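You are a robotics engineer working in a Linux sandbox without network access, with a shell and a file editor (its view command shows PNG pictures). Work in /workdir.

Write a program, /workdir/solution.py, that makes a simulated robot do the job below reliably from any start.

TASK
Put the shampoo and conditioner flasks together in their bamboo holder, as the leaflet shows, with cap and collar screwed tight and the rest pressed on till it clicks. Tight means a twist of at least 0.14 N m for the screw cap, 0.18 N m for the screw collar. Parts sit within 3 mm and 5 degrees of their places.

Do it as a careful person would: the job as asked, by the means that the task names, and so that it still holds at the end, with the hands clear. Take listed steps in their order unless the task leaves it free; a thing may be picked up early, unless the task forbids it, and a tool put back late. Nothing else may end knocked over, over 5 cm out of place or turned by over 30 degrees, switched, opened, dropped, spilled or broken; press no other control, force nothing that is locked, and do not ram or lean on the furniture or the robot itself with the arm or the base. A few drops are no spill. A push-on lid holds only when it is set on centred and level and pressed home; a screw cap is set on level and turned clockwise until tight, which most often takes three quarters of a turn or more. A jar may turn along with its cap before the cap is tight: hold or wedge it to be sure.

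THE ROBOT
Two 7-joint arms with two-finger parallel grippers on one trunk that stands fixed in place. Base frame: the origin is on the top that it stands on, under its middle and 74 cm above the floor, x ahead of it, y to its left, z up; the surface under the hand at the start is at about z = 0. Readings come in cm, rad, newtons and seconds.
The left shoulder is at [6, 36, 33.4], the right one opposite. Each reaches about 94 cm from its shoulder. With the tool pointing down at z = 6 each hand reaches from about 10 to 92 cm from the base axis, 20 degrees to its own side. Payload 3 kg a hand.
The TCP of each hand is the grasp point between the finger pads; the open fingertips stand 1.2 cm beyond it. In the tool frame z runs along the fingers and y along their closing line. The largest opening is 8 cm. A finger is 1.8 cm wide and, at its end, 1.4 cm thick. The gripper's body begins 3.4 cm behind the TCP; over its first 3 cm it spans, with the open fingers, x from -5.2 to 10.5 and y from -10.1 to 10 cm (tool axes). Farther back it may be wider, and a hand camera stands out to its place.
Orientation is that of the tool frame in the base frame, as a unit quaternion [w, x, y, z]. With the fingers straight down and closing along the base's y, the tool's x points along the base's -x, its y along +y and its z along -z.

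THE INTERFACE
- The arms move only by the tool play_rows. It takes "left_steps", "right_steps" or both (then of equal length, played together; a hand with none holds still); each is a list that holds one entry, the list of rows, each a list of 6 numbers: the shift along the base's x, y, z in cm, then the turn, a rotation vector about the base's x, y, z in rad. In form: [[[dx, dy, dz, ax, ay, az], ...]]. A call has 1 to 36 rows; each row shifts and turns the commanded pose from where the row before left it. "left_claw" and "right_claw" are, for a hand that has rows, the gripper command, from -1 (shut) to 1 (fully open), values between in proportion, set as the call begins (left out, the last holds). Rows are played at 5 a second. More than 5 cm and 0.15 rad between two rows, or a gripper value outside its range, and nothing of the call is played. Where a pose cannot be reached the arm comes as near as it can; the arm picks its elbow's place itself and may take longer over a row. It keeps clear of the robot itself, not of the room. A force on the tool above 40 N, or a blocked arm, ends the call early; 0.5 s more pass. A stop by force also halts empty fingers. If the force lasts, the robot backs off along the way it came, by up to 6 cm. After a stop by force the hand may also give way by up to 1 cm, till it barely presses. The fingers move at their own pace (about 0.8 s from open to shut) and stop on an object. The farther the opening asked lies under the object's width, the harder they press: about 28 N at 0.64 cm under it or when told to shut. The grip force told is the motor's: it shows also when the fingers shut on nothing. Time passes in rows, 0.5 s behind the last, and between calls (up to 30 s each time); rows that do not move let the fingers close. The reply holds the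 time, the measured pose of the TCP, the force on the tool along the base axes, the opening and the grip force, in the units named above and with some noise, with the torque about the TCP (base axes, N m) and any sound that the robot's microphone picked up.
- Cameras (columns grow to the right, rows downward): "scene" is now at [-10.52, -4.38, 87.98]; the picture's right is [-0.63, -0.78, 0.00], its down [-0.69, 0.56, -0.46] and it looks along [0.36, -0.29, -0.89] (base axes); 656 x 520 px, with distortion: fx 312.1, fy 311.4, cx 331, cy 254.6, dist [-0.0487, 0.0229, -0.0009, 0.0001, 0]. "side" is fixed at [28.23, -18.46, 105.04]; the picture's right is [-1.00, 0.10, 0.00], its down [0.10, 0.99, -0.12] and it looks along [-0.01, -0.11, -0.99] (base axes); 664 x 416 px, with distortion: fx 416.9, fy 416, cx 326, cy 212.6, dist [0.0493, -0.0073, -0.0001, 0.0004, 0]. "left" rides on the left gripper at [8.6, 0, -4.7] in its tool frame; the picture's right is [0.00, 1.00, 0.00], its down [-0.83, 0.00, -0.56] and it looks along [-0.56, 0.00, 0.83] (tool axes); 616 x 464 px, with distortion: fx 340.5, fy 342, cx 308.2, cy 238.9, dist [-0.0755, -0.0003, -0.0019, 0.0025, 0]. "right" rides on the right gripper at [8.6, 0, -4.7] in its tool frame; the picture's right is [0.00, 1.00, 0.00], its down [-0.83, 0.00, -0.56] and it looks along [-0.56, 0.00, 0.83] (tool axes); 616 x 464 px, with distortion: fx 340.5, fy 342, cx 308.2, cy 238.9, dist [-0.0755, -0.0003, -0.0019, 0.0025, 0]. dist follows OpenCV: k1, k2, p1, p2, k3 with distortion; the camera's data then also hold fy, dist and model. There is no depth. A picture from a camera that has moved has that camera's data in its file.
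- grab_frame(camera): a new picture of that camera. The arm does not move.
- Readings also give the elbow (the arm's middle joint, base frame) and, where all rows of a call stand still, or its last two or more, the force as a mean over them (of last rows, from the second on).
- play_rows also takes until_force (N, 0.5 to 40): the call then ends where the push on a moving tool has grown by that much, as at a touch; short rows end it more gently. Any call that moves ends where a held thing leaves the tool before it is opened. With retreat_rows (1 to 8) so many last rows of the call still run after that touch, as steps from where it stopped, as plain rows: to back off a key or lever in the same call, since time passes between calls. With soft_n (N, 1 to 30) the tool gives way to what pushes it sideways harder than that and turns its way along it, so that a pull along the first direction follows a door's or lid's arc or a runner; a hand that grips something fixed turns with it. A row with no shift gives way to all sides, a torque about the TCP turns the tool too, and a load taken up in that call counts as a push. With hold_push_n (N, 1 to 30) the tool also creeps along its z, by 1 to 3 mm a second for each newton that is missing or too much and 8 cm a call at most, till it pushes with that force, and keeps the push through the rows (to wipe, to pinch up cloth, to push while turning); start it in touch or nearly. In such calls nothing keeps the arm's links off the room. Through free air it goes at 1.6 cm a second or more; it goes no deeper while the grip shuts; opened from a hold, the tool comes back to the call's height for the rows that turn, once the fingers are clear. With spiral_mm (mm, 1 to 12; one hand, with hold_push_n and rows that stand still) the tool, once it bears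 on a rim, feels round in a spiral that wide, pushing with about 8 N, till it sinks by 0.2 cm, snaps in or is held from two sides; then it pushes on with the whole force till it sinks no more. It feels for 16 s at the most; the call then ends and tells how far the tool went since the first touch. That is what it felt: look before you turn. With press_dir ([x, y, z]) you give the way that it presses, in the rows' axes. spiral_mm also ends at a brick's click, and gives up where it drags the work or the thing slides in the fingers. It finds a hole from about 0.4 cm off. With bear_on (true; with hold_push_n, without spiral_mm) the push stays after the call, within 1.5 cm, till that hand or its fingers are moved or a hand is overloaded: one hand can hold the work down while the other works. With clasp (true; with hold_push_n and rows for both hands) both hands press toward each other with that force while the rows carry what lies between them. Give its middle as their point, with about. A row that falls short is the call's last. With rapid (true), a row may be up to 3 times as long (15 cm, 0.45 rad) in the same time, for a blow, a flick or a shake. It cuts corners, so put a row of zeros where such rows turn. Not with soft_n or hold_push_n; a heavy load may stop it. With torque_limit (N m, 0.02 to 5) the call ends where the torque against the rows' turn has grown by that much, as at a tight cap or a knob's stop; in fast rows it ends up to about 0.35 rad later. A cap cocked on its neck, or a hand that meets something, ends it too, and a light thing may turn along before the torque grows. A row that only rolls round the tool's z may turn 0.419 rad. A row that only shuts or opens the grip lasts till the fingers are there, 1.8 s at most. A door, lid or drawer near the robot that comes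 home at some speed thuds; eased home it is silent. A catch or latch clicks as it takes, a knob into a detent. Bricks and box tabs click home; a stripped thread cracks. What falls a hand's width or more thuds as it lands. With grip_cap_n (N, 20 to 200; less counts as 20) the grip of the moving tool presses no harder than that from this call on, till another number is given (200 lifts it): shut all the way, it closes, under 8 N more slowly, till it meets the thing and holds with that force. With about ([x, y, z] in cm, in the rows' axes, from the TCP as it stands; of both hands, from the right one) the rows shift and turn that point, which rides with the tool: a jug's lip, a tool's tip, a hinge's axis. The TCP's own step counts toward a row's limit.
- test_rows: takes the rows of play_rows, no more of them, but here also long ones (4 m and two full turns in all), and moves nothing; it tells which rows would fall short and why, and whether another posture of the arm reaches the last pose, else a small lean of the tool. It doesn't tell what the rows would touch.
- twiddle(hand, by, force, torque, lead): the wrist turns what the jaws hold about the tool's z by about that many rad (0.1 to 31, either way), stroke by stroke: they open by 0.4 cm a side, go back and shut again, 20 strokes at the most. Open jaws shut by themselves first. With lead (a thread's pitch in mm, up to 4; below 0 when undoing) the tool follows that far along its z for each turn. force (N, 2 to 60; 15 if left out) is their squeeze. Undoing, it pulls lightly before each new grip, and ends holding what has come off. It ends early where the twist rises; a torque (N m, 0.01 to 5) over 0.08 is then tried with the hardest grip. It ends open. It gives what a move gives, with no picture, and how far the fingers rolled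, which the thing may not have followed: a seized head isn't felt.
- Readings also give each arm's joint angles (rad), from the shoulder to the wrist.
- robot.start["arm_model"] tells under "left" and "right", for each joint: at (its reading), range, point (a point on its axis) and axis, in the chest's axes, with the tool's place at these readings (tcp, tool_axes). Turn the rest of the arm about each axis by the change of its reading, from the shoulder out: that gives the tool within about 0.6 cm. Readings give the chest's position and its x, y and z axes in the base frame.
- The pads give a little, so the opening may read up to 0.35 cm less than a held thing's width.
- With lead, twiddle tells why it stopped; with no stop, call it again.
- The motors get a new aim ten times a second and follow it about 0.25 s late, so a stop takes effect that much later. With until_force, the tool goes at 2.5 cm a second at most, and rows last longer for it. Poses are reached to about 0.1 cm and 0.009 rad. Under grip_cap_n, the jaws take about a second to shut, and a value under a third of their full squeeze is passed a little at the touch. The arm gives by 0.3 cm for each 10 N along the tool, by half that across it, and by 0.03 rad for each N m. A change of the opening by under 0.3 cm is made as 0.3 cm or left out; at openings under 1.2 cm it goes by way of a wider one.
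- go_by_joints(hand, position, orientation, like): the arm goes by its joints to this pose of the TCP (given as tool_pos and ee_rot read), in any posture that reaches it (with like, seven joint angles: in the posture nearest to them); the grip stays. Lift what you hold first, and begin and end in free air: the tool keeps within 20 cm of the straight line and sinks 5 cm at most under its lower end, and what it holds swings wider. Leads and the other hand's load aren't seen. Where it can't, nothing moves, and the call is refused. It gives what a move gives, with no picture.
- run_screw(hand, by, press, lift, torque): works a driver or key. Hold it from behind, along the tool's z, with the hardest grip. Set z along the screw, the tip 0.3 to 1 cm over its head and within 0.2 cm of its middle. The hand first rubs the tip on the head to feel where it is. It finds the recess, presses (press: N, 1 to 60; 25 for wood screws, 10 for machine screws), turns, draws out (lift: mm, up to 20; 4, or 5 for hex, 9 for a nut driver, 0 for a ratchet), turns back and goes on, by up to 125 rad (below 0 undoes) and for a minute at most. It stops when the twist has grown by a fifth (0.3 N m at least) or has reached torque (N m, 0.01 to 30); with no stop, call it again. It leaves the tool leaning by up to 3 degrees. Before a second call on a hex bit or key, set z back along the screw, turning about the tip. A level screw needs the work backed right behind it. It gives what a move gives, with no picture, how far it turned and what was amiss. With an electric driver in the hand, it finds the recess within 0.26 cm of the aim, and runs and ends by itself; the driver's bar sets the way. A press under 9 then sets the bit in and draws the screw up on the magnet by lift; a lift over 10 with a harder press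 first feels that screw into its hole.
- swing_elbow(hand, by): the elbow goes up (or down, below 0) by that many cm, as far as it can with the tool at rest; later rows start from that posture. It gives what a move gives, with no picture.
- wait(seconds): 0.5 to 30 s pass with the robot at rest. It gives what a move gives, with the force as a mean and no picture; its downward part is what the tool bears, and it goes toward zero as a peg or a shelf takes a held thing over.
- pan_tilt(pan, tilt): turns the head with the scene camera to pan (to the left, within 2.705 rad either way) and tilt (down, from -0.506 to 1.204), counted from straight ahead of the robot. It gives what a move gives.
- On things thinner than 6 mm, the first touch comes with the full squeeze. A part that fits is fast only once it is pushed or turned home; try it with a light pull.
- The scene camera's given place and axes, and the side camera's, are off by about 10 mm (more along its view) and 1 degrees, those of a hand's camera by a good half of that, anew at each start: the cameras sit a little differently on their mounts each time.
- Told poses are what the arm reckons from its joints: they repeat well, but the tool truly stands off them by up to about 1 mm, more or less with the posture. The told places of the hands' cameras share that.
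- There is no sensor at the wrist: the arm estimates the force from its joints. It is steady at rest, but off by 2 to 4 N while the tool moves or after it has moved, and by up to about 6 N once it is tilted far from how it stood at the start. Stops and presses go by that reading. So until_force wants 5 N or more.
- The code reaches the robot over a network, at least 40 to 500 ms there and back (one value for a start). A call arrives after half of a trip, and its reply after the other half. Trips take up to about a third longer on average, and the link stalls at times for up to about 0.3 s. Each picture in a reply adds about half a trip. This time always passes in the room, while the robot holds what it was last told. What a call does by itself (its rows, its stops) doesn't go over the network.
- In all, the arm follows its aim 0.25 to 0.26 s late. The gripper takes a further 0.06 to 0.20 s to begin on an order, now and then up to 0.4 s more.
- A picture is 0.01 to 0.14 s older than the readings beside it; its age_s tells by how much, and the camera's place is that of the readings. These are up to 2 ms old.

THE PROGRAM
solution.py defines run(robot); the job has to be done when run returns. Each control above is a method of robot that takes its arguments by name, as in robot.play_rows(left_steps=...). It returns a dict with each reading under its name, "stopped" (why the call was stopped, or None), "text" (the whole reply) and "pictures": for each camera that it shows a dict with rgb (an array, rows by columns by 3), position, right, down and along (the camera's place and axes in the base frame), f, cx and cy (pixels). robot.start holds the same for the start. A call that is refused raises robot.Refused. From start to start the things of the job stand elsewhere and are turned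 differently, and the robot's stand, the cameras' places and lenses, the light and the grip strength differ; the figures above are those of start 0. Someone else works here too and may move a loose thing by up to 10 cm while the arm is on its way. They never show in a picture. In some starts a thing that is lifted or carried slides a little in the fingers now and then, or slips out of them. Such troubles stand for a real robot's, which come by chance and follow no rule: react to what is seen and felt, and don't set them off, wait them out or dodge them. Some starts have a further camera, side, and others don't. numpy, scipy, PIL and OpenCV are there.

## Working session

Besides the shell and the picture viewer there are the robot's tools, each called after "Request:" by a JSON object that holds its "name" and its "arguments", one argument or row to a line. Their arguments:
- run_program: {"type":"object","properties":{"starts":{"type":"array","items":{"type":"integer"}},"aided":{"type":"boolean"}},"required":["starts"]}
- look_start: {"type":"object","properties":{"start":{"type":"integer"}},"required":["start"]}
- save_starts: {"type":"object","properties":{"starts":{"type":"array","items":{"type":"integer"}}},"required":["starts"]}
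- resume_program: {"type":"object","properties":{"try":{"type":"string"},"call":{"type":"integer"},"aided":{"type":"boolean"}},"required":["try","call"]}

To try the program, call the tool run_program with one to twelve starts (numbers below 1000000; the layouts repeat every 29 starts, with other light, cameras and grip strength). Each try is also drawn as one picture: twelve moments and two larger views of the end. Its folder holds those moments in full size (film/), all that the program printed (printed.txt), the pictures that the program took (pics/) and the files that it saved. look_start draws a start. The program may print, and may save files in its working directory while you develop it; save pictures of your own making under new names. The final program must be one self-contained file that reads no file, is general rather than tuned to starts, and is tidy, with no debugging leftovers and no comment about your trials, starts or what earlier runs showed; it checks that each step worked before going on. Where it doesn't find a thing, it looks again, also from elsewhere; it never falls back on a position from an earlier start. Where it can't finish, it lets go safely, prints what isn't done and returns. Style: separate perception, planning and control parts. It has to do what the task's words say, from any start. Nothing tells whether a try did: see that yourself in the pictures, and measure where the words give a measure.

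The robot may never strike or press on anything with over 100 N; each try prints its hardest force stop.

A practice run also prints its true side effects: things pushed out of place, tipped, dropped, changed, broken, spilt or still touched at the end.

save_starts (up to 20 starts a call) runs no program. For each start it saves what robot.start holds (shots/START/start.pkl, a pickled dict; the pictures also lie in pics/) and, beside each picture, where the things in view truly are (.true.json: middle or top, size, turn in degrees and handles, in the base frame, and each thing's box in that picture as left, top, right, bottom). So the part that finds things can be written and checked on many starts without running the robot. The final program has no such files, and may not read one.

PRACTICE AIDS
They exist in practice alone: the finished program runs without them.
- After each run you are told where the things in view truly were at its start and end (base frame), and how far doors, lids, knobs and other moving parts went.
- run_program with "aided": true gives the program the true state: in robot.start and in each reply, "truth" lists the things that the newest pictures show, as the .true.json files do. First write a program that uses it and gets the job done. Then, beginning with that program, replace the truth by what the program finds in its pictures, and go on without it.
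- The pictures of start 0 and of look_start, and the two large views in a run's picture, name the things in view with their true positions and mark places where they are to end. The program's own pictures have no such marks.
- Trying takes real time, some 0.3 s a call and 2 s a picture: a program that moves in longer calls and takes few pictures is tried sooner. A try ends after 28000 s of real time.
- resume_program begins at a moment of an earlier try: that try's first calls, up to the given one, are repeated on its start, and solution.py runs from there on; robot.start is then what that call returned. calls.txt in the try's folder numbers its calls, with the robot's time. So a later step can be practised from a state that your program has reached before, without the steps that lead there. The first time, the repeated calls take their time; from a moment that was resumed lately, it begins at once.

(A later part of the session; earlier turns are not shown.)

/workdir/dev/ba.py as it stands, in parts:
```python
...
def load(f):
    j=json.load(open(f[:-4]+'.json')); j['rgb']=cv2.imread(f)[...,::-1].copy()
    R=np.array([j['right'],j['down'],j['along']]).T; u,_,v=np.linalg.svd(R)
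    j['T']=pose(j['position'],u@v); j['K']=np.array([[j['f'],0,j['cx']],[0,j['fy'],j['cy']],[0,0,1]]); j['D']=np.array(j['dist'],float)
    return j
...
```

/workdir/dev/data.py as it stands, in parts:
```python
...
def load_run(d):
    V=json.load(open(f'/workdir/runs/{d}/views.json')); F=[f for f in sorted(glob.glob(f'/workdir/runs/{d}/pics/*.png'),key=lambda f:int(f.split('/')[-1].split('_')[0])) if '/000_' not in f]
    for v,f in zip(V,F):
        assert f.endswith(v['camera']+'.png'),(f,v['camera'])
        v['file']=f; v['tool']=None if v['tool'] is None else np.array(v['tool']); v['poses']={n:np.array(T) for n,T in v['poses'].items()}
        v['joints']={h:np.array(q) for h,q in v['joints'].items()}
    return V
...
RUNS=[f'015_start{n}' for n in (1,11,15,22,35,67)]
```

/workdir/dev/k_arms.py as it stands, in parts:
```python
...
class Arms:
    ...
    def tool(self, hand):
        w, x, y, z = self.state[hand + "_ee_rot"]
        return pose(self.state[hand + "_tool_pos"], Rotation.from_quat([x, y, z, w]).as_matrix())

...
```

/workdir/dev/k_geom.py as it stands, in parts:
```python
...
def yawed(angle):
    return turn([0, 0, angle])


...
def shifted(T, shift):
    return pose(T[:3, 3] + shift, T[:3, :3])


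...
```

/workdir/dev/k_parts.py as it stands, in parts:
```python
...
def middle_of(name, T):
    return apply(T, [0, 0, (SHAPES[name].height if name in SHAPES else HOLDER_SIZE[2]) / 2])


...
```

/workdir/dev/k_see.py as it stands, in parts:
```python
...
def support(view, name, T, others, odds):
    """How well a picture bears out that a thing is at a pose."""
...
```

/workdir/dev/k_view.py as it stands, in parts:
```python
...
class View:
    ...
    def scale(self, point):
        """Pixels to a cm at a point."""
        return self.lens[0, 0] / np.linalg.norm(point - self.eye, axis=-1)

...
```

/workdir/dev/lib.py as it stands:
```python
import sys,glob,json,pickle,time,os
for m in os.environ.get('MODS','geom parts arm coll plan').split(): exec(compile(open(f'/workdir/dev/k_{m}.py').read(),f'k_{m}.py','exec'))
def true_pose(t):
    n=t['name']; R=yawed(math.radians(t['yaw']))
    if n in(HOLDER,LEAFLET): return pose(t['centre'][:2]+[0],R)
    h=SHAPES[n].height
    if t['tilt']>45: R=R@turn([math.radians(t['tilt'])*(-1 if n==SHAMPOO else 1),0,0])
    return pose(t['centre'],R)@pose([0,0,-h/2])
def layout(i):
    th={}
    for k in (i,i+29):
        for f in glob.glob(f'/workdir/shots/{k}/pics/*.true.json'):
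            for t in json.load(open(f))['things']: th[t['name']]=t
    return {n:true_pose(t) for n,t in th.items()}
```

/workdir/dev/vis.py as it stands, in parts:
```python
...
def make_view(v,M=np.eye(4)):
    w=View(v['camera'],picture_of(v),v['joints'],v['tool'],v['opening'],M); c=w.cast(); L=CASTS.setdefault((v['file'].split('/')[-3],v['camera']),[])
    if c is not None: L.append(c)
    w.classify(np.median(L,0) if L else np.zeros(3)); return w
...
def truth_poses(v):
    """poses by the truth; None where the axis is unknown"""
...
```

```bash
cd /workdir/dev && cat k_arm.py k_coll.py; cat vis.py data.py t_cal.py t_det.py fake.py fakeall.sh
```

```text
# --------------------------------------------------------------------------
# Planning: arm kinematics. The left arm is the mirror image of the right one.
# --------------------------------------------------------------------------

LINKS = [(0, 33.4, 0), (0, 0, -PI / 2), (0, 31.6, PI / 2), (8.25, 0, PI / 2),
         (-8.25, 38.4, -PI / 2), (0, 0, PI / 2), (8.8, 0, PI / 2)]   # a, d, alpha
JOINT_SIGN = np.array([1, 1, 1, -1, 1, -1, 1.0])
JOINT_ZERO = np.array([0, 0, 0, 0, 0, PI, PI / 4])
JOINT_LOW = np.array([-2.862, -1.728, -2.862, 0.105, -2.862, -0.576, -3.648])
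JOINT_HIGH = np.array([2.862, 1.728, 2.862, 2.95, 2.862, 3.124, 2.077])
ARM_BASE = pose([6, -36, 0])
WRIST_TO_TCP = pose([0, 0, 20.71], yawed(3 * PI / 4))
MIRROR = np.diag([1.0, -1, 1, 1])


def link_step(index, angle):
    a, d, alpha = LINKS[index]
    ca, sa, c, s = math.cos(alpha), math.sin(alpha), np.cos(angle), np.sin(angle)
    T = np.zeros(np.shape(angle) + (4, 4))
    T[..., 0, 0], T[..., 0, 1], T[..., 0, 3] = c, -s, a
    T[..., 1, 0], T[..., 1, 1], T[..., 1, 2], T[..., 1, 3] = s * ca, c * ca, -sa, -sa * d
    T[..., 2, 0], T[..., 2, 1], T[..., 2, 2], T[..., 2, 3] = s * sa, c * sa, ca, ca * d
    T[..., 3, 3] = 1
    return T


def link_frames(hand, joints):
    """Frames (n, 9, 4, 4) of the base, the seven links and the tool for n postures."""
    angles = np.atleast_2d(joints) * JOINT_SIGN + JOINT_ZERO
    frames = [np.broadcast_to(ARM_BASE, (len(angles), 4, 4))]
    for i in range(7):
        frames.append(frames[-1] @ link_step(i, angles[:, i]))
    frames.append(frames[-1] @ WRIST_TO_TCP)
    frames = np.stack(frames, 1)
    if hand == "left":
        frames = MIRROR @ frames
        frames[:, 8] = frames[:, 8] @ MIRROR
    return frames


def tool_at(hand, joints):
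    return link_frames(hand, joints)[0, 8]


def foot_of(hand):
    return (MIRROR @ ARM_BASE if hand == "left" else ARM_BASE)[:3, 3]


def joint_room(joints):
    return np.minimum(joints - JOINT_LOW, JOINT_HIGH - joints).min(-1)


def postures(hand, T, step=0.06):
    """Postures (n, 7) that put the tool at T, sampled along the arm's spare freedom."""
    if hand == "left":
        T = MIRROR @ T @ MIRROR
    q7 = np.tile(np.arange(-2.84, 2.85, step), 2)
    branch = np.repeat([1.0, -1.0], len(q7) // 2)
    F6 = inverse(ARM_BASE) @ T @ inverse(WRIST_TO_TCP) @ np.linalg.inv(link_step(6, q7))
    R6 = F6[:, :3, :3]
    v = np.einsum("nji,nj->ni", R6, [0, 0, LINKS[0][1]] - F6[:, :3, 3])
    upper, fore, offset = LINKS[2][1], LINKS[4][1], LINKS[3][0]
    l1, l2 = math.hypot(upper, offset), math.hypot(fore, offset)
    with np.errstate(invalid="ignore", divide="ignore"):
        inner = np.arccos((l1 ** 2 + l2 ** 2 - (v ** 2).sum(1)) / (2 * l1 * l2))
        q4 = inner - PI - math.atan2(offset, upper) - math.atan2(offset, fore)
        sx = offset - offset * np.cos(q4) - upper * np.sin(q4)
        sz = -fore + offset * np.sin(q4) - upper * np.cos(q4)
        q6 = np.arctan2(v[:, 0], v[:, 1]) + branch * np.arccos(sz / np.hypot(v[:, 0], v[:, 1]))
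        q6 = (q6 + 1) % (2 * PI) - 1
        q5 = np.arctan2(v[:, 2] / sx, (v[:, 0] * np.cos(q6) - v[:, 1] * np.sin(q6)) / sx)
    ok = np.isfinite(q5)
    q4, q5, q6, q7 = q4[ok], q5[ok], q6[ok], q7[ok]
    R3 = R6[ok] @ (link_step(3, q4) @ link_step(4, q5) @ link_step(5, q6))[:, :3, :3].transpose(0, 2, 1)
    found = []
    for s in (1, -1):
        found.append(np.c_[np.arctan2(s * R3[:, 1, 2], s * R3[:, 0, 2]), s * np.arccos(np.clip(R3[:, 2, 2], -1, 1)),
                           np.arctan2(s * R3[:, 2, 1], -s * R3[:, 2, 0]), q4, q5, q6, q7])
    joints = (np.vstack(found) - JOINT_ZERO) * JOINT_SIGN
    return joints[joint_room(joints) > 0]


def follow(hand, joints, target, spacing=2.0):
    """Postures along the tool's straight way to target, or None where the joints give out."""
    start = tool_at(hand, joints)
    gap = pose_gap(start, target)
    count = max(1, math.ceil(max(np.linalg.norm(gap[:3]) / spacing, np.linalg.norm(gap[3:]) / 0.12)))
    sign = JOINT_SIGN * (-1 if hand == "left" else 1)
    weight = np.r_[np.full(3, 0.03), np.ones(3)]
    way, q = [], np.array(joints, float)
    for k in range(1, count + 1):
        goal = stepped(start, gap * k / count)
        for _ in range(8):
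            frames = link_frames(hand, q)[0]
            error = pose_gap(frames[8], goal) * weight
            if np.abs(error).max() < 2e-3:
                break
            axes = frames[1:8, :3, 2] * sign[:, None]
            J = np.c_[np.cross(axes, frames[8, :3, 3] - frames[1:8, :3, 3]), axes].T * weight[:, None]
            room = np.minimum(q - JOINT_LOW, JOINT_HIGH - q)
            ease = np.clip(room / 0.25, 0.05, 1) ** 2
            q = q + ease * (J.T @ np.linalg.solve((J * ease) @ J.T + 1e-4 * np.eye(6), error))
        else:
            return None
        if joint_room(q) < 0.02:
            return None
        way.append(q)
    return np.array(way)


# --------------------------------------------------------------------------
# Planning: free space. The robot is a set of spheres, things are rounded boxes.
# --------------------------------------------------------------------------

ARM_SPHERES = np.array([   # link, x, y, z, radius
    (1, 0, 0, -18, 5.9), (1, 0, 0, -14, 5.9), (1, 0, -1, -9.5, 6), (1, 0, -3, -4, 6.3),
    (1, 0, -7.5, 0, 6), (2, 0, 0, 2, 6), (2, 0, 0, 7.5, 6), (2, 0, -6, 3, 6), (2, 0, -12, 0, 6), (2, 0, -17, 0, 6),
    (3, 0, 0, -10, 6), (3, 0, 0, -6, 5), (3, 8, 6, 0, 5.5), (3, 8, 2, 0, 5.5),
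    (4, 0, 0, 2, 5.5), (4, 0, 0, 6, 5.5), (4, -8, 6, 0, 5.5), (4, -8, 9.5, 0, 6),
    (5, 0, 0, -22, 6), (5, 0, 5, -18, 5), (5, 0, 8, -14, 3.3), (5, 0, 9, -9, 3.5), (5, 0, 9.5, -5, 3.7),
    (5, 0, 7.5, 0, 5.8), (5, 0, 4.5, 0, 5.5), (6, 0, 0, 0, 5), (6, 8.5, -1, 0, 5), (6, 8, 3.5, 0, 5.2),
    (7, 0, 0, 7, 4.8), (7, 3, 3, 8, 3), (7, 5, 5, 8.5, 2.6)], float)
SPHERE_LINK = ARM_SPHERES[:, 0].astype(int)
TRUNK = SPHERE_LINK <= 2
FOREARM = SPHERE_LINK >= 5
FINGER_REACH = 1.2      # fingertips beyond the TCP
PALM_DEPTH = 3.4        # gripper body behind the TCP
WIDEST = 8.0
FINGER_SPHERES = 16
CAMERA_PLACE = np.array([8.6, 0, -4.7])
CAMERA_SIGHT = unit([-0.562, 0, 0.827])
CAMERA_AXES = np.c_[[0, 1, 0], np.cross(CAMERA_SIGHT, [0, 1, 0]), CAMERA_SIGHT]


def spheres_in(low, high, radius):
    """Spheres (n, 4) that fill a box."""
    axes = []
    for a, b in zip(low, high):
        count = math.ceil((b - a - 2 * radius) / (1.3 * radius) - 1e-6) + 1
        axes.append(np.linspace(a + radius, b - radius, count) if count > 1 else [(a + b) / 2])
    centres = np.stack(np.meshgrid(*axes, indexing="ij"), -1).reshape(-1, 3)
    return np.c_[centres, np.full(len(centres), radius)]


HAND_SPHERES = np.vstack([
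    spheres_in((-2.1, -10.3, -6.0), (2.1, 10.3, -PALM_DEPTH), 1.3),
    spheres_in((-3.1, -10.4, -11.0), (3.1, 10.4, -4.8), 3.1),
    spheres_in((-5.4, -2.1, -7.9), (-3.0, 2.1, -3.6), 1.2),
    [(9.2, 0, -5.6, 1.9), (6.6, 0, -7.2, 1.3), (4.4, 0, -8.6, 1.3)]])


def tool_spheres(opening, load=None):
    """Spheres of the gripper, and of what it carries, in the tool frame."""
    half = opening / 2
    fingers = [(x, side * (half + y), z, r) for side in (-1, 1) for x in (-0.3, 0.3)
               for y, z, r in ((0.7, 0.5, 0.7), (0.8, -0.5, 0.8), (1.4, -1.6, 0.8), (1.8, -2.8, 0.9))]
    return np.vstack([fingers, HAND_SPHERES] + ([] if load is None else [load]))


def placed_spheres(frames, spheres):
    return spheres[:, :3] @ frames[..., :3, :3].swapaxes(-1, -2) + frames[..., None, :3, 3]


def arm_spheres(frames):
    local = np.c_[ARM_SPHERES[:, 1:4], np.ones(len(ARM_SPHERES))]
    return np.einsum("nsij,sj->nsi", frames[:, SPHERE_LINK, :3, :], local)


class Solid:
    """A box whose edges along its z are rounded."""

    def __init__(self, T, half, corner=0.0):
        self.T, self.corner = T, corner
        self.half = np.array(half, float) - [corner, corner, 0]

    def distance(self, points):
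        d = np.abs((points - self.T[:3, 3]) @ self.T[:3, :3]) - self.half
        x, y, z = d[..., 0], d[..., 1], d[..., 2]
        flat = np.hypot(np.maximum(x, 0), np.maximum(y, 0)) + np.minimum(np.maximum(x, y), 0) - self.corner
        return np.hypot(np.maximum(flat, 0), np.maximum(z, 0)) + np.minimum(np.maximum(flat, z), 0)


CAMERA_MAST = [Solid(pose([0, 0, 4]), (5, 5, 4.5), 5), Solid(pose([-1.7, 0, 9.85]), (8.7, 2.8, 1), 0.6),
               Solid(pose([-7, 0, 46], turn([0, -0.16, 0])), (3, 2.7, 37), 1),
               Solid(pose([-10, 0, 86]), (11, 11, 9), 11)]
ARM_FEET = [Solid(pose([x, y, half[2]]), half, corner) for y in (-36, 36) for x, half, corner in (
    (6, (9.85, 9.85, 8), 9.85), (-0.8, (8.7, 9.6, 0.9), 2), (-0.8, (8, 9, 5.5), 3))]


class Space:
    """What one hand has to keep clear of: the table, things, the mast and the other arm."""

    def __init__(self, hand, solids, other_joints=None):
        self.hand, self.solids, self.other = hand, solids + CAMERA_MAST + ARM_FEET, None
        if other_joints is not None:
            frames = link_frames(other_hand(hand), other_joints)
            tool = np.array([(0, y, -6, 6.0) for y in (-6, 0, 6)] + [(7, 0, -5, 4.5), (0, 0, 0, 6)])
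            self.other = np.vstack([np.c_[arm_spheres(frames)[0], ARM_SPHERES[:, 4]],
                                    np.c_[placed_spheres(frames[0, 8], tool), tool[:, 3]]])

    @staticmethod
    def gap(centres, radii, solids, fingers=0):
        """Clearance of sets of spheres; the first few, the fingers, may come close to the table."""
        heights = centres[..., 2] - radii
        heights[..., :fingers] += np.where(heights[..., :fingers] > 0.2, 2.0, 0.0)
        gap = heights.min(-1)
        low, high = centres.reshape(-1, 3).min(0), centres.reshape(-1, 3).max(0)
        for solid in solids:
            if solid.distance((low + high) / 2) < np.linalg.norm(high - low) / 2 + radii.max() + 5:
                gap = np.minimum(gap, (solid.distance(centres) - radii).min(-1))
        return gap

    def tool_gap(self, poses, tool):
        """Clearance of the tool alone at each pose."""
        return self.gap(placed_spheres(poses, tool), tool[:, 3], self.solids, FINGER_SPHERES)

    def arm_gap(self, joints):
        """Clearance of the arm's links in each posture, less a margin for their coarse model."""
        frames = link_frames(self.hand, joints)
        centres, radii = arm_spheres(frames), ARM_SPHERES[:, 4]
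        gap = self.gap(centres[:, ~TRUNK], radii[~TRUNK], self.solids) - 0.7
        tool = np.array([(0, y, -7, 3.5) for y in (-7, -3.5, 0, 3.5, 7)] + [(9.2, 0, -5.6, 1.9), (0, 0, -1, 3)])
        outer = np.concatenate([centres[:, FOREARM], placed_spheres(frames[:, 8], tool)], 1)
        outer_radii = np.r_[radii[FOREARM], tool[:, 3]]
        apart = np.linalg.norm(outer[:, :, None] - centres[:, None, TRUNK], axis=-1)
        gap = np.minimum(gap, (apart - outer_radii[:, None] - radii[TRUNK]).min((1, 2)) - 1.0)
        if self.other is not None:
            moving = np.concatenate([centres[:, ~TRUNK], outer[:, -len(tool):]], 1)
            apart = np.linalg.norm(moving[:, :, None] - self.other[:, :3], axis=-1)
            moving_radii = np.r_[radii[~TRUNK], tool[:, 3]]
            gap = np.minimum(gap, (apart - moving_radii[:, None] - self.other[:, 3]).min((1, 2)) - 1.3)
        return gap

    def full_gap(self, joints, tool):
        return np.minimum(self.arm_gap(joints), self.tool_gap(link_frames(self.hand, joints)[:, 8], tool))


def other_hand(hand):
    return "right" if hand == "left" else "left"


EASY_POSTURE = np.array([0.2, 0.0, 0.0, 2.1, 0.0, 1.1, -0.785])
POSTURE_WEIGHT = np.array([0.1, 0.15, 0.45, 0.05, 0.25, 0.05, 0.03])


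def posture_cost(joints):
    """How awkward postures are: far from the easy one, or near a joint's end."""
    room = np.minimum(joints - JOINT_LOW, JOINT_HIGH - joints)
    return ((joints - EASY_POSTURE) ** 2) @ POSTURE_WEIGHT + (np.maximum(0, 1 - room / 0.45) ** 2).sum(-1) * 3


def best_postures(space, T, count=1, near=None):
    """The easiest clear postures for a tool pose, with their costs."""
    joints = postures(space.hand, T)
    joints = joints[joint_room(joints) > 0.09]
    cost = posture_cost(joints)
    if near is not None:
        cost = cost + 0.15 * ((joints - near) ** 2).sum(-1)
    order = np.argsort(cost)
    for batch in (order[:48:2], order[48::4]):
        if len(batch):
            gap = space.arm_gap(joints[batch])
            total = cost[batch] + np.maximum(0, 3 - gap) * 0.3
            ranked = [(total[i], joints[batch[i]]) for i in np.argsort(total) if gap[i] > 0.3]
            if ranked:
                return ranked[:count]
    return []


def plan_route(space, start, goal, tool):
    """Postures that lead from start to goal by straight moves of the joints, well clear of things; or None."""
    wide, fair, narrow = (Router(space, start, goal, tool, margin) for margin in (2.5, 1.5, 0.7))
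    return wide.hop() or fair.hop() or wide.search(120) or fair.search(120) or narrow.hop() or narrow.search(400)


class Router:
    """Finds ways between two postures that keep a margin; less is let pass near the ends."""

    def __init__(self, space, start, goal, tool, margin):
        self.space, self.ends, self.tool, self.margin = space, np.array([start, goal]), tool, margin
        self.end_gap = np.minimum(space.full_gap(self.ends, tool) - 0.25, margin)
        self.end_place = link_frames(space.hand, self.ends)[:, 8, :3, 3]

    def blocked(self, way):
        places = link_frames(self.space.hand, way)[:, 8, :3, 3]
        away = np.linalg.norm(places[:, None] - self.end_place, axis=-1)
        needed = np.minimum((self.end_gap + self.margin * away / 20).min(1), self.margin)
        return self.space.full_gap(way, self.tool) < needed

    def advance(self, a, b):
        """The posture up to which the straight way from a to b is clear: b itself, one short of it, or None."""
        way = np.linspace(a, b, max(3, int(np.abs(a - b).max() / 0.035)))
        for first in range(0, len(way), 16):
            blocked = self.blocked(way[first:first + 16])
            if blocked.any():
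                last = first + blocked.argmax() - 3
                return way[last] if last > 2 else None
        return b

    def hop(self):
        """The straight way, or one over things: up from the start and down to the goal."""
        start, goal = self.ends
        if self.advance(start, goal) is goal:
            return [goal]
        tools = [tool_at(self.space.hand, end) for end in self.ends]
        for height in np.arange(min(self.end_place[:, 2]) + 4, max(self.end_place[:, 2]) + 22, 4):
            rises = [follow(self.space.hand, end, shifted(T, max(0, height - T[2, 3]) * UP), 4)
                     for end, T in zip(self.ends, tools)]
            if all(rise is not None for rise in rises):
                way = [start, rises[0][-1], rises[1][-1], goal]
                if all(self.advance(a, b) is b for a, b in zip(way, way[1:])):
                    return self.shortened(way)
        return None

    def search(self, effort):
        """Grows a tree of postures from either end till they meet."""
        start, goal = self.ends
        random, trees = np.random.default_rng(effort), [[(start, None)], [(goal, None)]]
        for attempt in range(effort):
            share = random.uniform(0, 0.6)
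            aim = (1 - share) * self.ends[attempt % 2] + share * self.ends[1 - attempt % 2]
            aim = aim + random.normal(0, 0.1 + attempt / 300, 7)
            aim[[1, 3]] -= random.uniform(0, 0.5, 2)
            aim, tips = np.clip(aim, JOINT_LOW + 0.15, JOINT_HIGH - 0.15), {}
            for side in (attempt % 2, 1 - attempt % 2):
                parent = min(trees[side], key=lambda node: np.linalg.norm(node[0] - aim))
                reached = self.advance(parent[0], aim)
                if reached is None:
                    break
                tips[side] = (reached, parent)
                trees[side].append(tips[side])
                if len(tips) == 2 and reached is aim:
                    return self.shortened(self.branch(tips[0])[::-1] + self.branch(tips[1])[1:])
                aim = reached
        return None

    def branch(self, node):
        return [] if node is None else [node[0]] + self.branch(node[1])

    def shortened(self, way):
        kept = [0]
        while kept[-1] < len(way) - 1:
            kept.append(next(k for k in range(len(way) - 1, kept[-1], -1)
                             if k == kept[-1] + 1 or self.advance(way[kept[-1]], way[k]) is way[k]))
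        return [way[k] for k in kept[1:]]
import os; os.environ.setdefault('OMP_NUM_THREADS','1'); os.environ.setdefault('MODS','geom parts arm coll model view fit see plan')
exec(open('/workdir/dev/lib.py').read()); exec(open('/workdir/dev/data.py').read())
sys.path.insert(0,'/workdir/dev'); from mont import mont
np.set_printoptions(suppress=True,linewidth=170,precision=3)
TINT=np.array([(255,255,255),(255,255,0),(255,0,255),(0,140,255),(0,255,255),(120,220,220),(0,60,120),(128,128,128),(0,255,0)])
def overlay(view,poses,s=1,gamma=.7,sides=False,box=None,text=''):
    im=(255*(view.image[...,::-1]/255)**gamma).astype(np.uint8); im=cv2.resize(im,None,fx=s,fy=s,interpolation=cv2.INTER_CUBIC)
    b=cv2.resize(view.fingers,None,fx=s,fy=s,interpolation=cv2.INTER_NEAREST); im[cv2.Canny(b*255,1,1)>0]=(0,0,255)
    for n,T in poses.items():
        o=view.outline({n:T},poses)
        for p,nn,l,c in zip(o.pixels,o.normals,o.lengths,o.colours):
            t=np.array([nn[1],-nn[0]])*l*.25; P=lambda q:tuple((((q+.5)*s-.5)*16).astype(int).tolist())
            cv2.line(im,P(p-t),P(p+t),(0,255,0),1,cv2.LINE_AA,4)
            if sides:
                for k,sg in((0,-2),(1,2)):
                    if c[k]>=0: cv2.circle(im,P(p+sg*nn),12,TINT[c[k]].tolist(),-1,8,4)
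    if box is not None: im=im[box[1]*s:box[3]*s,box[0]*s:box[2]*s].copy()
    cv2.putText(im,text,(4,16),0,.5,(0,255,255),1)
    return im
CASTS={}
def make_view(v,M=np.eye(4)):
    w=View(v['camera'],picture_of(v),v['joints'],v['tool'],v['opening'],M); c=w.cast(); L=CASTS.setdefault((v['file'].split('/')[-3],v['camera']),[])
    if c is not None: L.append(c)
    w.classify(np.median(L,0) if L else np.zeros(3)); return w
def classmap(w): return np.clip(w.odds[...,:7]@np.array([(255,255,255),(255,255,0),(255,0,255),(0,100,255),(0,255,255),(0,160,0),(60,20,20)]),0,255).astype(np.uint8)
def shot(n,cam='scene'):
    s=pickle.load(open(f'/workdir/shots/{n}/start.pkl','rb')); w=View(cam,s['pictures'][cam],{h:np.array(s[h+'_joint angles']) for h in HANDS},None,None); c=w.cast(); w.classify(c); return w
def truth_poses(v):
    """poses by the truth; None where the axis is unknown"""
    P={}
    for n,t in v['truth'].items():
        if n not in MODELS: continue
        if n==v['held']: T=v['poses'][n]; P[n]=shifted(T,np.array(t['centre'])-middle_of(n,T))
        elif n in SHAPES and t['tilt']>8 and (SHAPES[n].round or abs(t['tilt']-90)>5): continue
        else:
            P[n]=true_pose(t)
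            if t['tilt']<3 and P[n][2,3]<.2: P[n][2,3]=0
    return P
"""views of aided runs, with their pictures"""
import json,glob
def load_run(d):
    V=json.load(open(f'/workdir/runs/{d}/views.json')); F=[f for f in sorted(glob.glob(f'/workdir/runs/{d}/pics/*.png'),key=lambda f:int(f.split('/')[-1].split('_')[0])) if '/000_' not in f]
    for v,f in zip(V,F):
        assert f.endswith(v['camera']+'.png'),(f,v['camera'])
        v['file']=f; v['tool']=None if v['tool'] is None else np.array(v['tool']); v['poses']={n:np.array(T) for n,T in v['poses'].items()}
        v['joints']={h:np.array(q) for h,q in v['joints'].items()}
    return V
def picture_of(v): return dict(v['picture'],rgb=cv2.imread(v['file'])[...,::-1].copy())
RUNS=[f'015_start{n}' for n in (1,11,15,22,35,67)]
exec(open('/workdir/dev/vis.py').read())
ims=[]; out={}
for d in RUNS:
    V=load_run(d)
    for last,v in enumerate(V):
        for a in v['asked']:
            if a[0]=='calibrate':
                R=[u for u in V if u['call'] in a[1]]; W=[make_view(u) for u in R]; t=time.time()
                poses={}
                for u in R: poses.update(truth_poses(u))
                poses.pop(LEAFLET,0)
                M,now,doubt=mount_fit(W,poses); out[d,v['camera']]=M
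                M2,_,_=mount_fit(W,{HOLDER:poses[HOLDER]})
                print(d,v['camera'],M[:3,3],rotvec_of(M[:3,:3]),'sd',doubt,'holder only',pose_gap(M,M2),round(time.time()-t,1))
                E=np.array([middle_of(n,now[n])-middle_of(n,poses[n]) for n in now])[:,:2]; print('    err',E.mean(0),abs(E-E.mean(0)).max(1).round(2))
pickle.dump(out,open('/tmp/mounts.pkl','wb'))
exec(open('/workdir/dev/vis.py').read())
ims=[]
def show(name,w,P,tag,others={}):
    t=time.time(); r=detected(w,name,others); t=time.time()-t
    if r is None: print(tag,name,'NONE',round(t,1)); return
    g=pose_gap(P[name],r[0]); print(tag,name,g[[0,1,5]].round(2),np.round(r[1],2),round(t,1),'' if np.linalg.norm(g[:2])<4 and abs(g[5])<.15 else 'BAD'); return r[0]
for n in range(31):
    w=shot(n); P=layout(n%29); T=show(LEAFLET,w,P,n); H=show(HOLDER,w,P,n,{} if T is None else {LEAFLET:T})
    im=overlay(w,{k:X for k,X in((LEAFLET,T),(HOLDER,H)) if X is not None},text=str(n)); im[...,2]=np.maximum(im[...,2]*.6,255*printed(w,w.odds)[...,0]); ims.append(im)
mont(ims[:30],'/tmp/m1.png',6,.5)
"""Kinematic stand-in for the robot: catches planning errors before a real try."""
import sys,json,pickle,glob,os
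os.system('true')
D='/workdir/dev/'
exec(''.join(open(D+f+'.py').read() for f in 'k_geom k_parts k_arm k_coll k_plan x_eyes k_arms k_job x_log'.split()))
src=open(D+'lib.py').read(); exec(src[src.index('def true_pose'):])
class Fake:
    offline=True
    class Refused(Exception): pass
    def __init__(s,n):
        s.start=pickle.load(open(f'/workdir/shots/{n}/start.pkl','rb')); s.s=dict(s.start); s.s['text']=''; s.P=layout(n); s.held=None; s.on={}
        if os.environ.get('TUMBLE'):
            rg=np.random.default_rng(n+int(os.environ['TUMBLE']))
            for k in rg.permutation(10)[:3]:
                m=STEPS[k].name; sh=SHAPES[m]; r=sh.rests[1+rg.integers(len(sh.rests)-1)] if k>1 else sh.rests[1]
                for _ in range(50):
                    T=pose(middle_of(m,s.P[m])*[1,1,0],yawed(rg.uniform(0,7)))@r.pose; pts=apply(T,sh.hull)
                    if min(so.distance(pts).min() for so in [x for o,X in s.P.items() if o!=m for x in solids_of(o,X)]+CAMERA_MAST+ARM_FEET)>.3: s.P[m]=T; print('TUMBLED',m,round(math.degrees(r.tilt))); break
        s.q={h:np.array(s.s[h+'_joint angles']) for h in HANDS}; s.scene=s.start['pictures']['scene']
        for h in HANDS: s.set(h,s.q[h])
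    def set(s,h,q):
        s.q[h]=np.array(q); T=tool_at(h,q); s.s[h+'_joint angles']=list(q); s.s[h+'_tool_pos']=T[:3,3].round(2).tolist(); s.s[h+'_ee_rot']=np.roll(Rotation.from_matrix(T[:3,:3]).as_quat(),1).tolist()
        if s.held and s.held[0]==h: s.P[s.held[1]]=T@s.held[2]
    def out(s,dt,**k): s.s['t']=round(s.s['t']+dt,1); return dict(s.s,**k)
    def go_by_joints(s,hand,like,**k): d=abs(s.q[hand]-like).max(); s.set(hand,like); return s.out(1.2+d*1.2)
    def play_rows(s,**k):
        text=''; stopped=None
        for h in HANDS:
            if h+'_steps' not in k: continue
            rows=k[h+'_steps'][0]; assert len(rows)<=36; T=tool_at(h,s.q[h])
            for r in rows:
                assert np.linalg.norm(r[:3])<=5 and np.linalg.norm(r[3:])<=.15,r
                T=stepped(T,np.array(r))
            if 'until_force' in k and k['until_force']<=7: T=shifted(T,(.3 if k['until_force']==6 else .5)*UP); stopped='force'
            if 'hold_push_n' in k and k['hold_push_n']>20: text='heard: snap'
            w=[s.q[h]]; X=tool_at(h,s.q[h])
            for r in rows[:-1]:
                X=stepped(X,np.array(r)); w=w if w is None else follow(h,w[-1],X)
            w=w if w is None else follow(h,w[-1],T)
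            if w is None: print('FAKE: short',T[:3,3].round(1),s.q[h].round(2)); stopped='short'; continue
            s.set(h,w[-1])
            if h+'_claw' in k:
                o=(k[h+'_claw']+1)*4; assert 0<=o<=8
                if o==0:
                    d,n=min((min(float(so.distance(T[:3,3]+.4*T[:3,2])) for so in solids_of(n,X)),n) for n,X in s.P.items())
                    if d<.5: s.held=(h,n,inverse(T)@s.P[n]); o=2.2 if n==HOLDER else min(SHAPES[n].width,SHAPES[n].height)
                else:
                    if s.held and s.held[1]!=HOLDER:
                        m=s.held[1]; X=s.P[m]; sh=SHAPES[m]
                        if apply(X,sh.hull)[:,2].min()<1:
                            r=sh.rest_for(X); R=X[:3,:3]; side=unit(R[2,:2]) if sh.round else np.array([0,math.copysign(1,R[2,1])])
                            up=R@np.r_[math.sin(r.tilt)*side,math.cos(r.tilt)]; f=math.acos(min(1,up[2]))
                            s.P[m]=pose(middle_of(m,X)*[1,1,0])@sh.grounded(turn(f*unit(np.cross(up,UP)))@R)
                            if f>.05 or r.tilt>0: print(f'FELL {math.degrees(f):.0f}->{math.degrees(r.tilt):.0f}')
                    s.held=None
                s.s[h+'_opening']=o
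        return s.out(.8+.2*len(rows),text=text,stopped=stopped)
    def twiddle(s,**k): return s.out(25,stopped='the twist at the wrist rose to the torque asked for')
    def grab_frame(s,camera):
        p=s.scene
        if camera!='scene':
            C=tool_at(camera,s.q[camera])@pose(CAMERA_PLACE,np.c_[[0,1,0],unit([-.83,0,-.56]),CAMERA_SIGHT]); p=dict(position=C[:3,3],right=C[:3,0],down=C[:3,1],along=C[:3,2])
        C=pose(p['position'],np.c_[p['right'],p['down'],p['along']]); tr=[]; s.s['t']+=.5
        for n,T in s.P.items():
            m=middle_of(n,T); x=apply(inverse(C),m)
            if x[2]>0 and abs(x[0]/x[2])<1 and abs(x[1]/x[2])<.8: tr.append(dict(name=n,T=T,centre=m,tilt=round(math.degrees(tilt_of(T))),yaw=0,foot_top_z=0))
        return dict(pictures={camera:p},truth=tr,text='')
if __name__=='__main__':
    for a in sys.argv[1:]: print('=====',a); LAST['n']=0; run(Fake(int(a)))
export OMP_NUM_THREADS=1; cd /workdir
(python3 dev/fake.py $(seq 0 2 28) > /tmp/f1.txt 2>&1 &  python3 dev/fake.py $(seq 1 2 27) > /tmp/f2.txt 2>&1; wait)
cat /tmp/f1.txt /tmp/f2.txt | grep -v -E "^   |^  #|^#|^Both" | cut -c1-150 | uniq -c | awk '{if ($2=="=====") printf "\n%s:", $3; else {if ($1==1) $1=""; printf " %s;", $0}}'; echo
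```

```bash
cd /workdir && sed -i '/clear = view.shows(view.eye + view.rays(beyond)/d' dev/k_see.py && time python3 dev/t_cal.py
```

```text
015_start1 left [-0.095  0.318  0.683] [ 0.002 -0.008 -0.001] sd [0.012 0.005 0.005 0.    0.001 0.001] holder only [ 0.023  0.007 -0.002  0.001 -0.002  0.001] 0.9
    err [ 0.026 -0.009] [0.05 0.07 0.07 0.14 0.01 0.05 0.05 0.06 0.13 0.09 0.09]
015_start1 right [-0.147  0.13  -0.619] [-0.003 -0.001  0.005] sd [0.009 0.006 0.007 0.    0.    0.001] holder only [ 0.006  0.003 -0.     0.     0.     0.001] 1.0
    err [-0.004 -0.012] [0.06 0.03 0.05 0.05 0.02 0.02 0.05 0.07 0.1  0.04 0.02]
015_start11 left [-0.184 -0.106 -0.085] [ 0.001 -0.005 -0.003] sd [0.013 0.006 0.007 0.001 0.001 0.001] holder only [-0.012 -0.007  0.002 -0.001  0.001  0.   ] 0.8
    err [ 0.036 -0.004] [0.06 0.04 0.1  0.04 0.04 0.04 0.04 0.04 0.08 0.03 0.05]
015_start11 right [ 0.453  0.127 -0.981] [-0.001  0.016  0.   ] sd [0.01  0.006 0.008 0.    0.    0.001] holder only [ 0.025  0.007 -0.001  0.001 -0.001  0.002] 1.0
    err [-0.072 -0.005] [0.04 0.08 0.12 0.07 0.11 0.04 0.08 0.06 0.12 0.05 0.05]
015_start15 left [ 0.531  0.466 -0.479] [-0.001  0.003 -0.005] sd [0.011 0.005 0.007 0.    0.001 0.001] holder only [-0.021  0.013 -0.005  0.001  0.001 -0.002] 1.1
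    err [-0.113 -0.01 ] [0.02 0.06 0.14 0.01 0.05 0.09 0.08 0.04 0.11 0.15 0.04]
015_start15 right [0.641 0.041 0.002] [-0.007  0.012 -0.017] sd [0.012 0.005 0.007 0.    0.001 0.001] holder only [-0.016 -0.002  0.002 -0.     0.001 -0.002] 1.0
    err [-0.039 -0.014] [0.04 0.06 0.05 0.04 0.04 0.09 0.04 0.08 0.17 0.05 0.01]
015_start22 right [-0.27   0.303  0.125] [-0.002 -0.007 -0.004] sd [0.011 0.005 0.007 0.    0.001 0.001] holder only [-0.006  0.017 -0.006  0.002  0.001  0.001] 1.0
    err [-0.051 -0.023] [0.05 0.08 0.08 0.1  0.32 0.02 0.09 0.04 0.23 0.05 0.  ]
015_start22 left [-0.05   0.005 -0.077] [0.004 0.006 0.009] sd [0.009 0.005 0.007 0.    0.    0.001] holder only [ 0.005 -0.008  0.006 -0.001 -0.     0.   ] 1.0
    err [-0.031  0.101] [0.03 0.04 0.03 0.07 0.04 0.06 0.1  0.08 0.13 0.07 0.02]
015_start35 left [0.034 0.104 0.287] [-0.006 -0.003 -0.003] sd [0.012 0.006 0.006 0.    0.001 0.001] holder only [-0.002 -0.014  0.007 -0.002  0.    -0.   ] 0.8
    err [-0.02 -0.04] [0.02 0.03 0.08 0.03 0.18 0.04 0.09 0.03 0.05 0.06 0.03]
015_start35 right [-0.454  0.471 -0.099] [-0.002  0.013  0.013] sd [0.009 0.004 0.006 0.    0.    0.001] holder only [-0.027  0.016 -0.002  0.002  0.002 -0.002] 1.0
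    err [ 0.031 -0.064] [0.04 0.08 0.02 0.07 0.15 0.06 0.13 0.14 0.06 0.08 0.4 ]
015_start67 left [0.363 0.755 0.532] [-0.01  -0.01   0.012] sd [0.011 0.005 0.006 0.    0.001 0.001] holder only [-0.034  0.001 -0.004  0.     0.002 -0.002] 1.0
    err [ 0.006 -0.034] [0.04 0.09 0.05 0.03 0.05 0.07 0.05 0.05 0.05 0.08 0.04]
real	0m14.909s
user	0m14.611s
sys	0m0.216s
```

```bash
cd /workdir && cat > dev/t_sup.py <<'EOF'
exec(open('/workdir/dev/vis.py').read())
MO=pickle.load(open('/tmp/mounts.pkl','rb')); rows=[]; rg=np.random.default_rng(0)
for d in RUNS[int(sys.argv[1])::2]:
    V=load_run(d); last={}
    for i,v in enumerate(V):
        if (d,v['camera']) not in MO: continue
        w=make_view(v,MO[d,v['camera']]); P=truth_poses(v); last.update(P)
        for n in v['truth']:
            if n in MODELS and n not in P: last.pop(n,0)
        allp={**{n:T for n,T in v['poses'].items() if n not in v['truth']},**P}
        for n,T in P.items():
            if n==v['held'] or n in v['bases']: continue
            oth={k:X for k,X in allp.items() if k!=n}; odds=w.odds
            s=support(w,n,T,oth,odds)
            F=shifted(T,rg.uniform(3,9)*yawed(rg.uniform(0,7))[0]); f=support(w,n,F,oth,odds)
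            rows.append((d,i,n,w.scale(middle_of(n,T)),w.tool[2,3],tuple(s),tuple(f)))
pickle.dump(rows,open(f'/tmp/sup{sys.argv[1]}.pkl','wb'))
EOF
time (python3 dev/t_sup.py 0 & python3 dev/t_sup.py 1; wait)
cat > /tmp/a.py <<'EOF'
import pickle,numpy as np
np.set_printoptions(precision=2,suppress=True,linewidth=170)
R=pickle.load(open('/tmp/sup0.pkl','rb'))+pickle.load(open('/tmp/sup1.pkl','rb'))
for n in sorted({r[2] for r in R}):
    S=np.array([r[5] for r in R if r[2]==n and r[5][0]>.5]); F=np.array([r[6] for r in R if r[2]==n and r[6][0]>.5])
    print(f'{n:18}',len(S),'fill',np.percentile(S[:,1],[0,3,20,50]),'edge',np.percentile(S[:,2],[0,3,50]),'spill',np.percentile(S[:,3],[50,90,100]),'q',np.percentile(S[:,4],[0,3,20,50]),'| false fill',np.percentile(F[:,1],[50,90,100]),'q',np.percentile(F[:,4],[50,90,100]))
EOF
python3 /tmp/a.py
```

```text
conditioner flask  38 fill [0.67 0.7  0.78 0.86] edge [0.17 0.22 0.44] spill [0.06 0.26 0.36] q [0.33 0.42 0.66 0.73] | false fill [0.14 0.28 0.62] q [0.05 0.09 0.3 ]
flask holder       81 fill [0.27 0.45 0.65 0.73] edge [0.26 0.28 0.44] spill [0.   0.   0.02] q [0.2  0.35 0.54 0.68] | false fill [0.23 0.4  0.64] q [0.08 0.14 0.33]
inner vial         99 fill [0.76 0.77 0.85 0.88] edge [0.31 0.35 0.43] spill [0.02 0.05 0.29] q [0.62 0.68 0.74 0.8 ] | false fill [0.   0.14 0.62] q [0.   0.05 0.18]
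real	0m25.632s
user	0m46.600s
sys	0m0.521s
Traceback (most recent call last):
  File "/tmp/a.py", line 6, in <module>
    print(f'{n:18}',len(S),'fill',np.percentile(S[:,1],[0,3,20,50]),'edge',np.percentile(S[:,2],[0,3,50]),'spill',np.percentile(S[:,3],[50,90,100]),'q',np.percentile(S[:,4],[0,3,20,50]),'| false fill',np.percentile(F[:,1],[50,90,100]),'q',np.percentile(F[:,4],[50,90,100]))
                                                                                                                                                                                                                       ~^^^^^
IndexError: too many indices for array: array is 1-dimensional, but 2 were indexed
```

```bash
cd /workdir && sed -i 's/^    print/    if not len(F) or not len(S): print(n,len(S),np.array([r[5] for r in R if r[2]==n]).max(0)); continue\n    print/' /tmp/a.py && python3 /tmp/a.py; cat dev/lib.py; ls runs
```

```text
conditioner flask  38 fill [0.67 0.7  0.78 0.86] edge [0.17 0.22 0.44] spill [0.06 0.26 0.36] q [0.33 0.42 0.66 0.73] | false fill [0.14 0.28 0.62] q [0.05 0.09 0.3 ]
flask holder       81 fill [0.27 0.45 0.65 0.73] edge [0.26 0.28 0.44] spill [0.   0.   0.02] q [0.2  0.35 0.54 0.68] | false fill [0.23 0.4  0.64] q [0.08 0.14 0.33]
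inner vial         99 fill [0.76 0.77 0.85 0.88] edge [0.31 0.35 0.43] spill [0.02 0.05 0.29] q [0.62 0.68 0.74 0.8 ] | false fill [0.   0.14 0.62] q [0.   0.05 0.18]
leaflet 1 [0.5  1.   0.73 0.67 0.99]
neck plug          68 fill [0.41 0.55 0.84 0.92] edge [0.27 0.36 0.53] spill [0.04 0.12 0.23] q [0.36 0.5  0.78 0.87] | false fill [0.01 0.04 0.08] q [0.   0.01 0.03]
nozzle insert      107 fill [0.52 0.79 0.89 0.95] edge [0.27 0.41 0.61] spill [0.05 0.11 0.26] q [0.37 0.72 0.83 0.91] | false fill [0.   0.05 0.37] q [0.   0.02 0.11]
oval compartment   88 fill [0.72 0.76 0.86 0.91] edge [0.18 0.27 0.48] spill [0.05 0.32 0.59] q [0.31 0.46 0.66 0.78] | false fill [0.15 0.42 0.79] q [0.05 0.14 0.25]
screw cap          70 fill [0.8  0.86 0.96 0.98] edge [0.2  0.39 0.73] spill [0.   0.   0.15] q [0.51 0.75 0.96 0.98] | false fill [0.   0.24 0.47] q [0.   0.08 0.21]
screw collar       99 fill [0.64 0.87 0.94 0.97] edge [0.36 0.46 0.62] spill [0.   0.03 0.33] q [0.61 0.74 0.93 0.96] | false fill [0.   0.13 0.32] q [0.   0.05 0.15]
shampoo flask      25 fill [0.71 0.76 0.83 0.87] edge [0.31 0.35 0.45] spill [0.1  0.26 0.3 ] q [0.53 0.54 0.68 0.74] | false fill [0.17 0.44 0.62] q [0.06 0.13 0.17]
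short flask top    109 fill [0.89 0.91 0.94 0.97] edge [0.27 0.39 0.7 ] spill [0.   0.   0.14] q [0.63 0.83 0.94 0.96] | false fill [0.06 0.38 0.84] q [0.02 0.11 0.23]
tall flask top     123 fill [0.93 0.95 0.98 0.99] edge [0.12 0.31 0.55] spill [0.   0.08 0.15] q [0.44 0.74 0.94 0.98] | false fill [0.27 0.57 0.95] q [0.08 0.19 0.27]
import sys,glob,json,pickle,time,os
for m in os.environ.get('MODS','geom parts arm coll plan').split(): exec(compile(open(f'/workdir/dev/k_{m}.py').read(),f'k_{m}.py','exec'))
def true_pose(t):
    n=t['name']; R=yawed(math.radians(t['yaw']))
    if n in(HOLDER,LEAFLET): return pose(t['centre'][:2]+[0],R)
    h=SHAPES[n].height
    if t['tilt']>45: R=R@turn([math.radians(t['tilt'])*(-1 if n==SHAMPOO else 1),0,0])
    return pose(t['centre'],R)@pose([0,0,-h/2])
def layout(i):
    th={}
    for k in (i,i+29):
        for f in glob.glob(f'/workdir/shots/{k}/pics/*.true.json'):
            for t in json.load(open(f))['things']: th[t['name']]=t
    return {n:true_pose(t) for n,t in th.items()}
003_start28
004_start0
005_start0
006_start17
007_start17
008_start17
009_start17
010_start17
011_start8
012_start8
013_start0
014_start11
014_start15
014_start28
014_start4
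015_start1
015_start11
015_start15
015_start22
015_start35
015_start67
```

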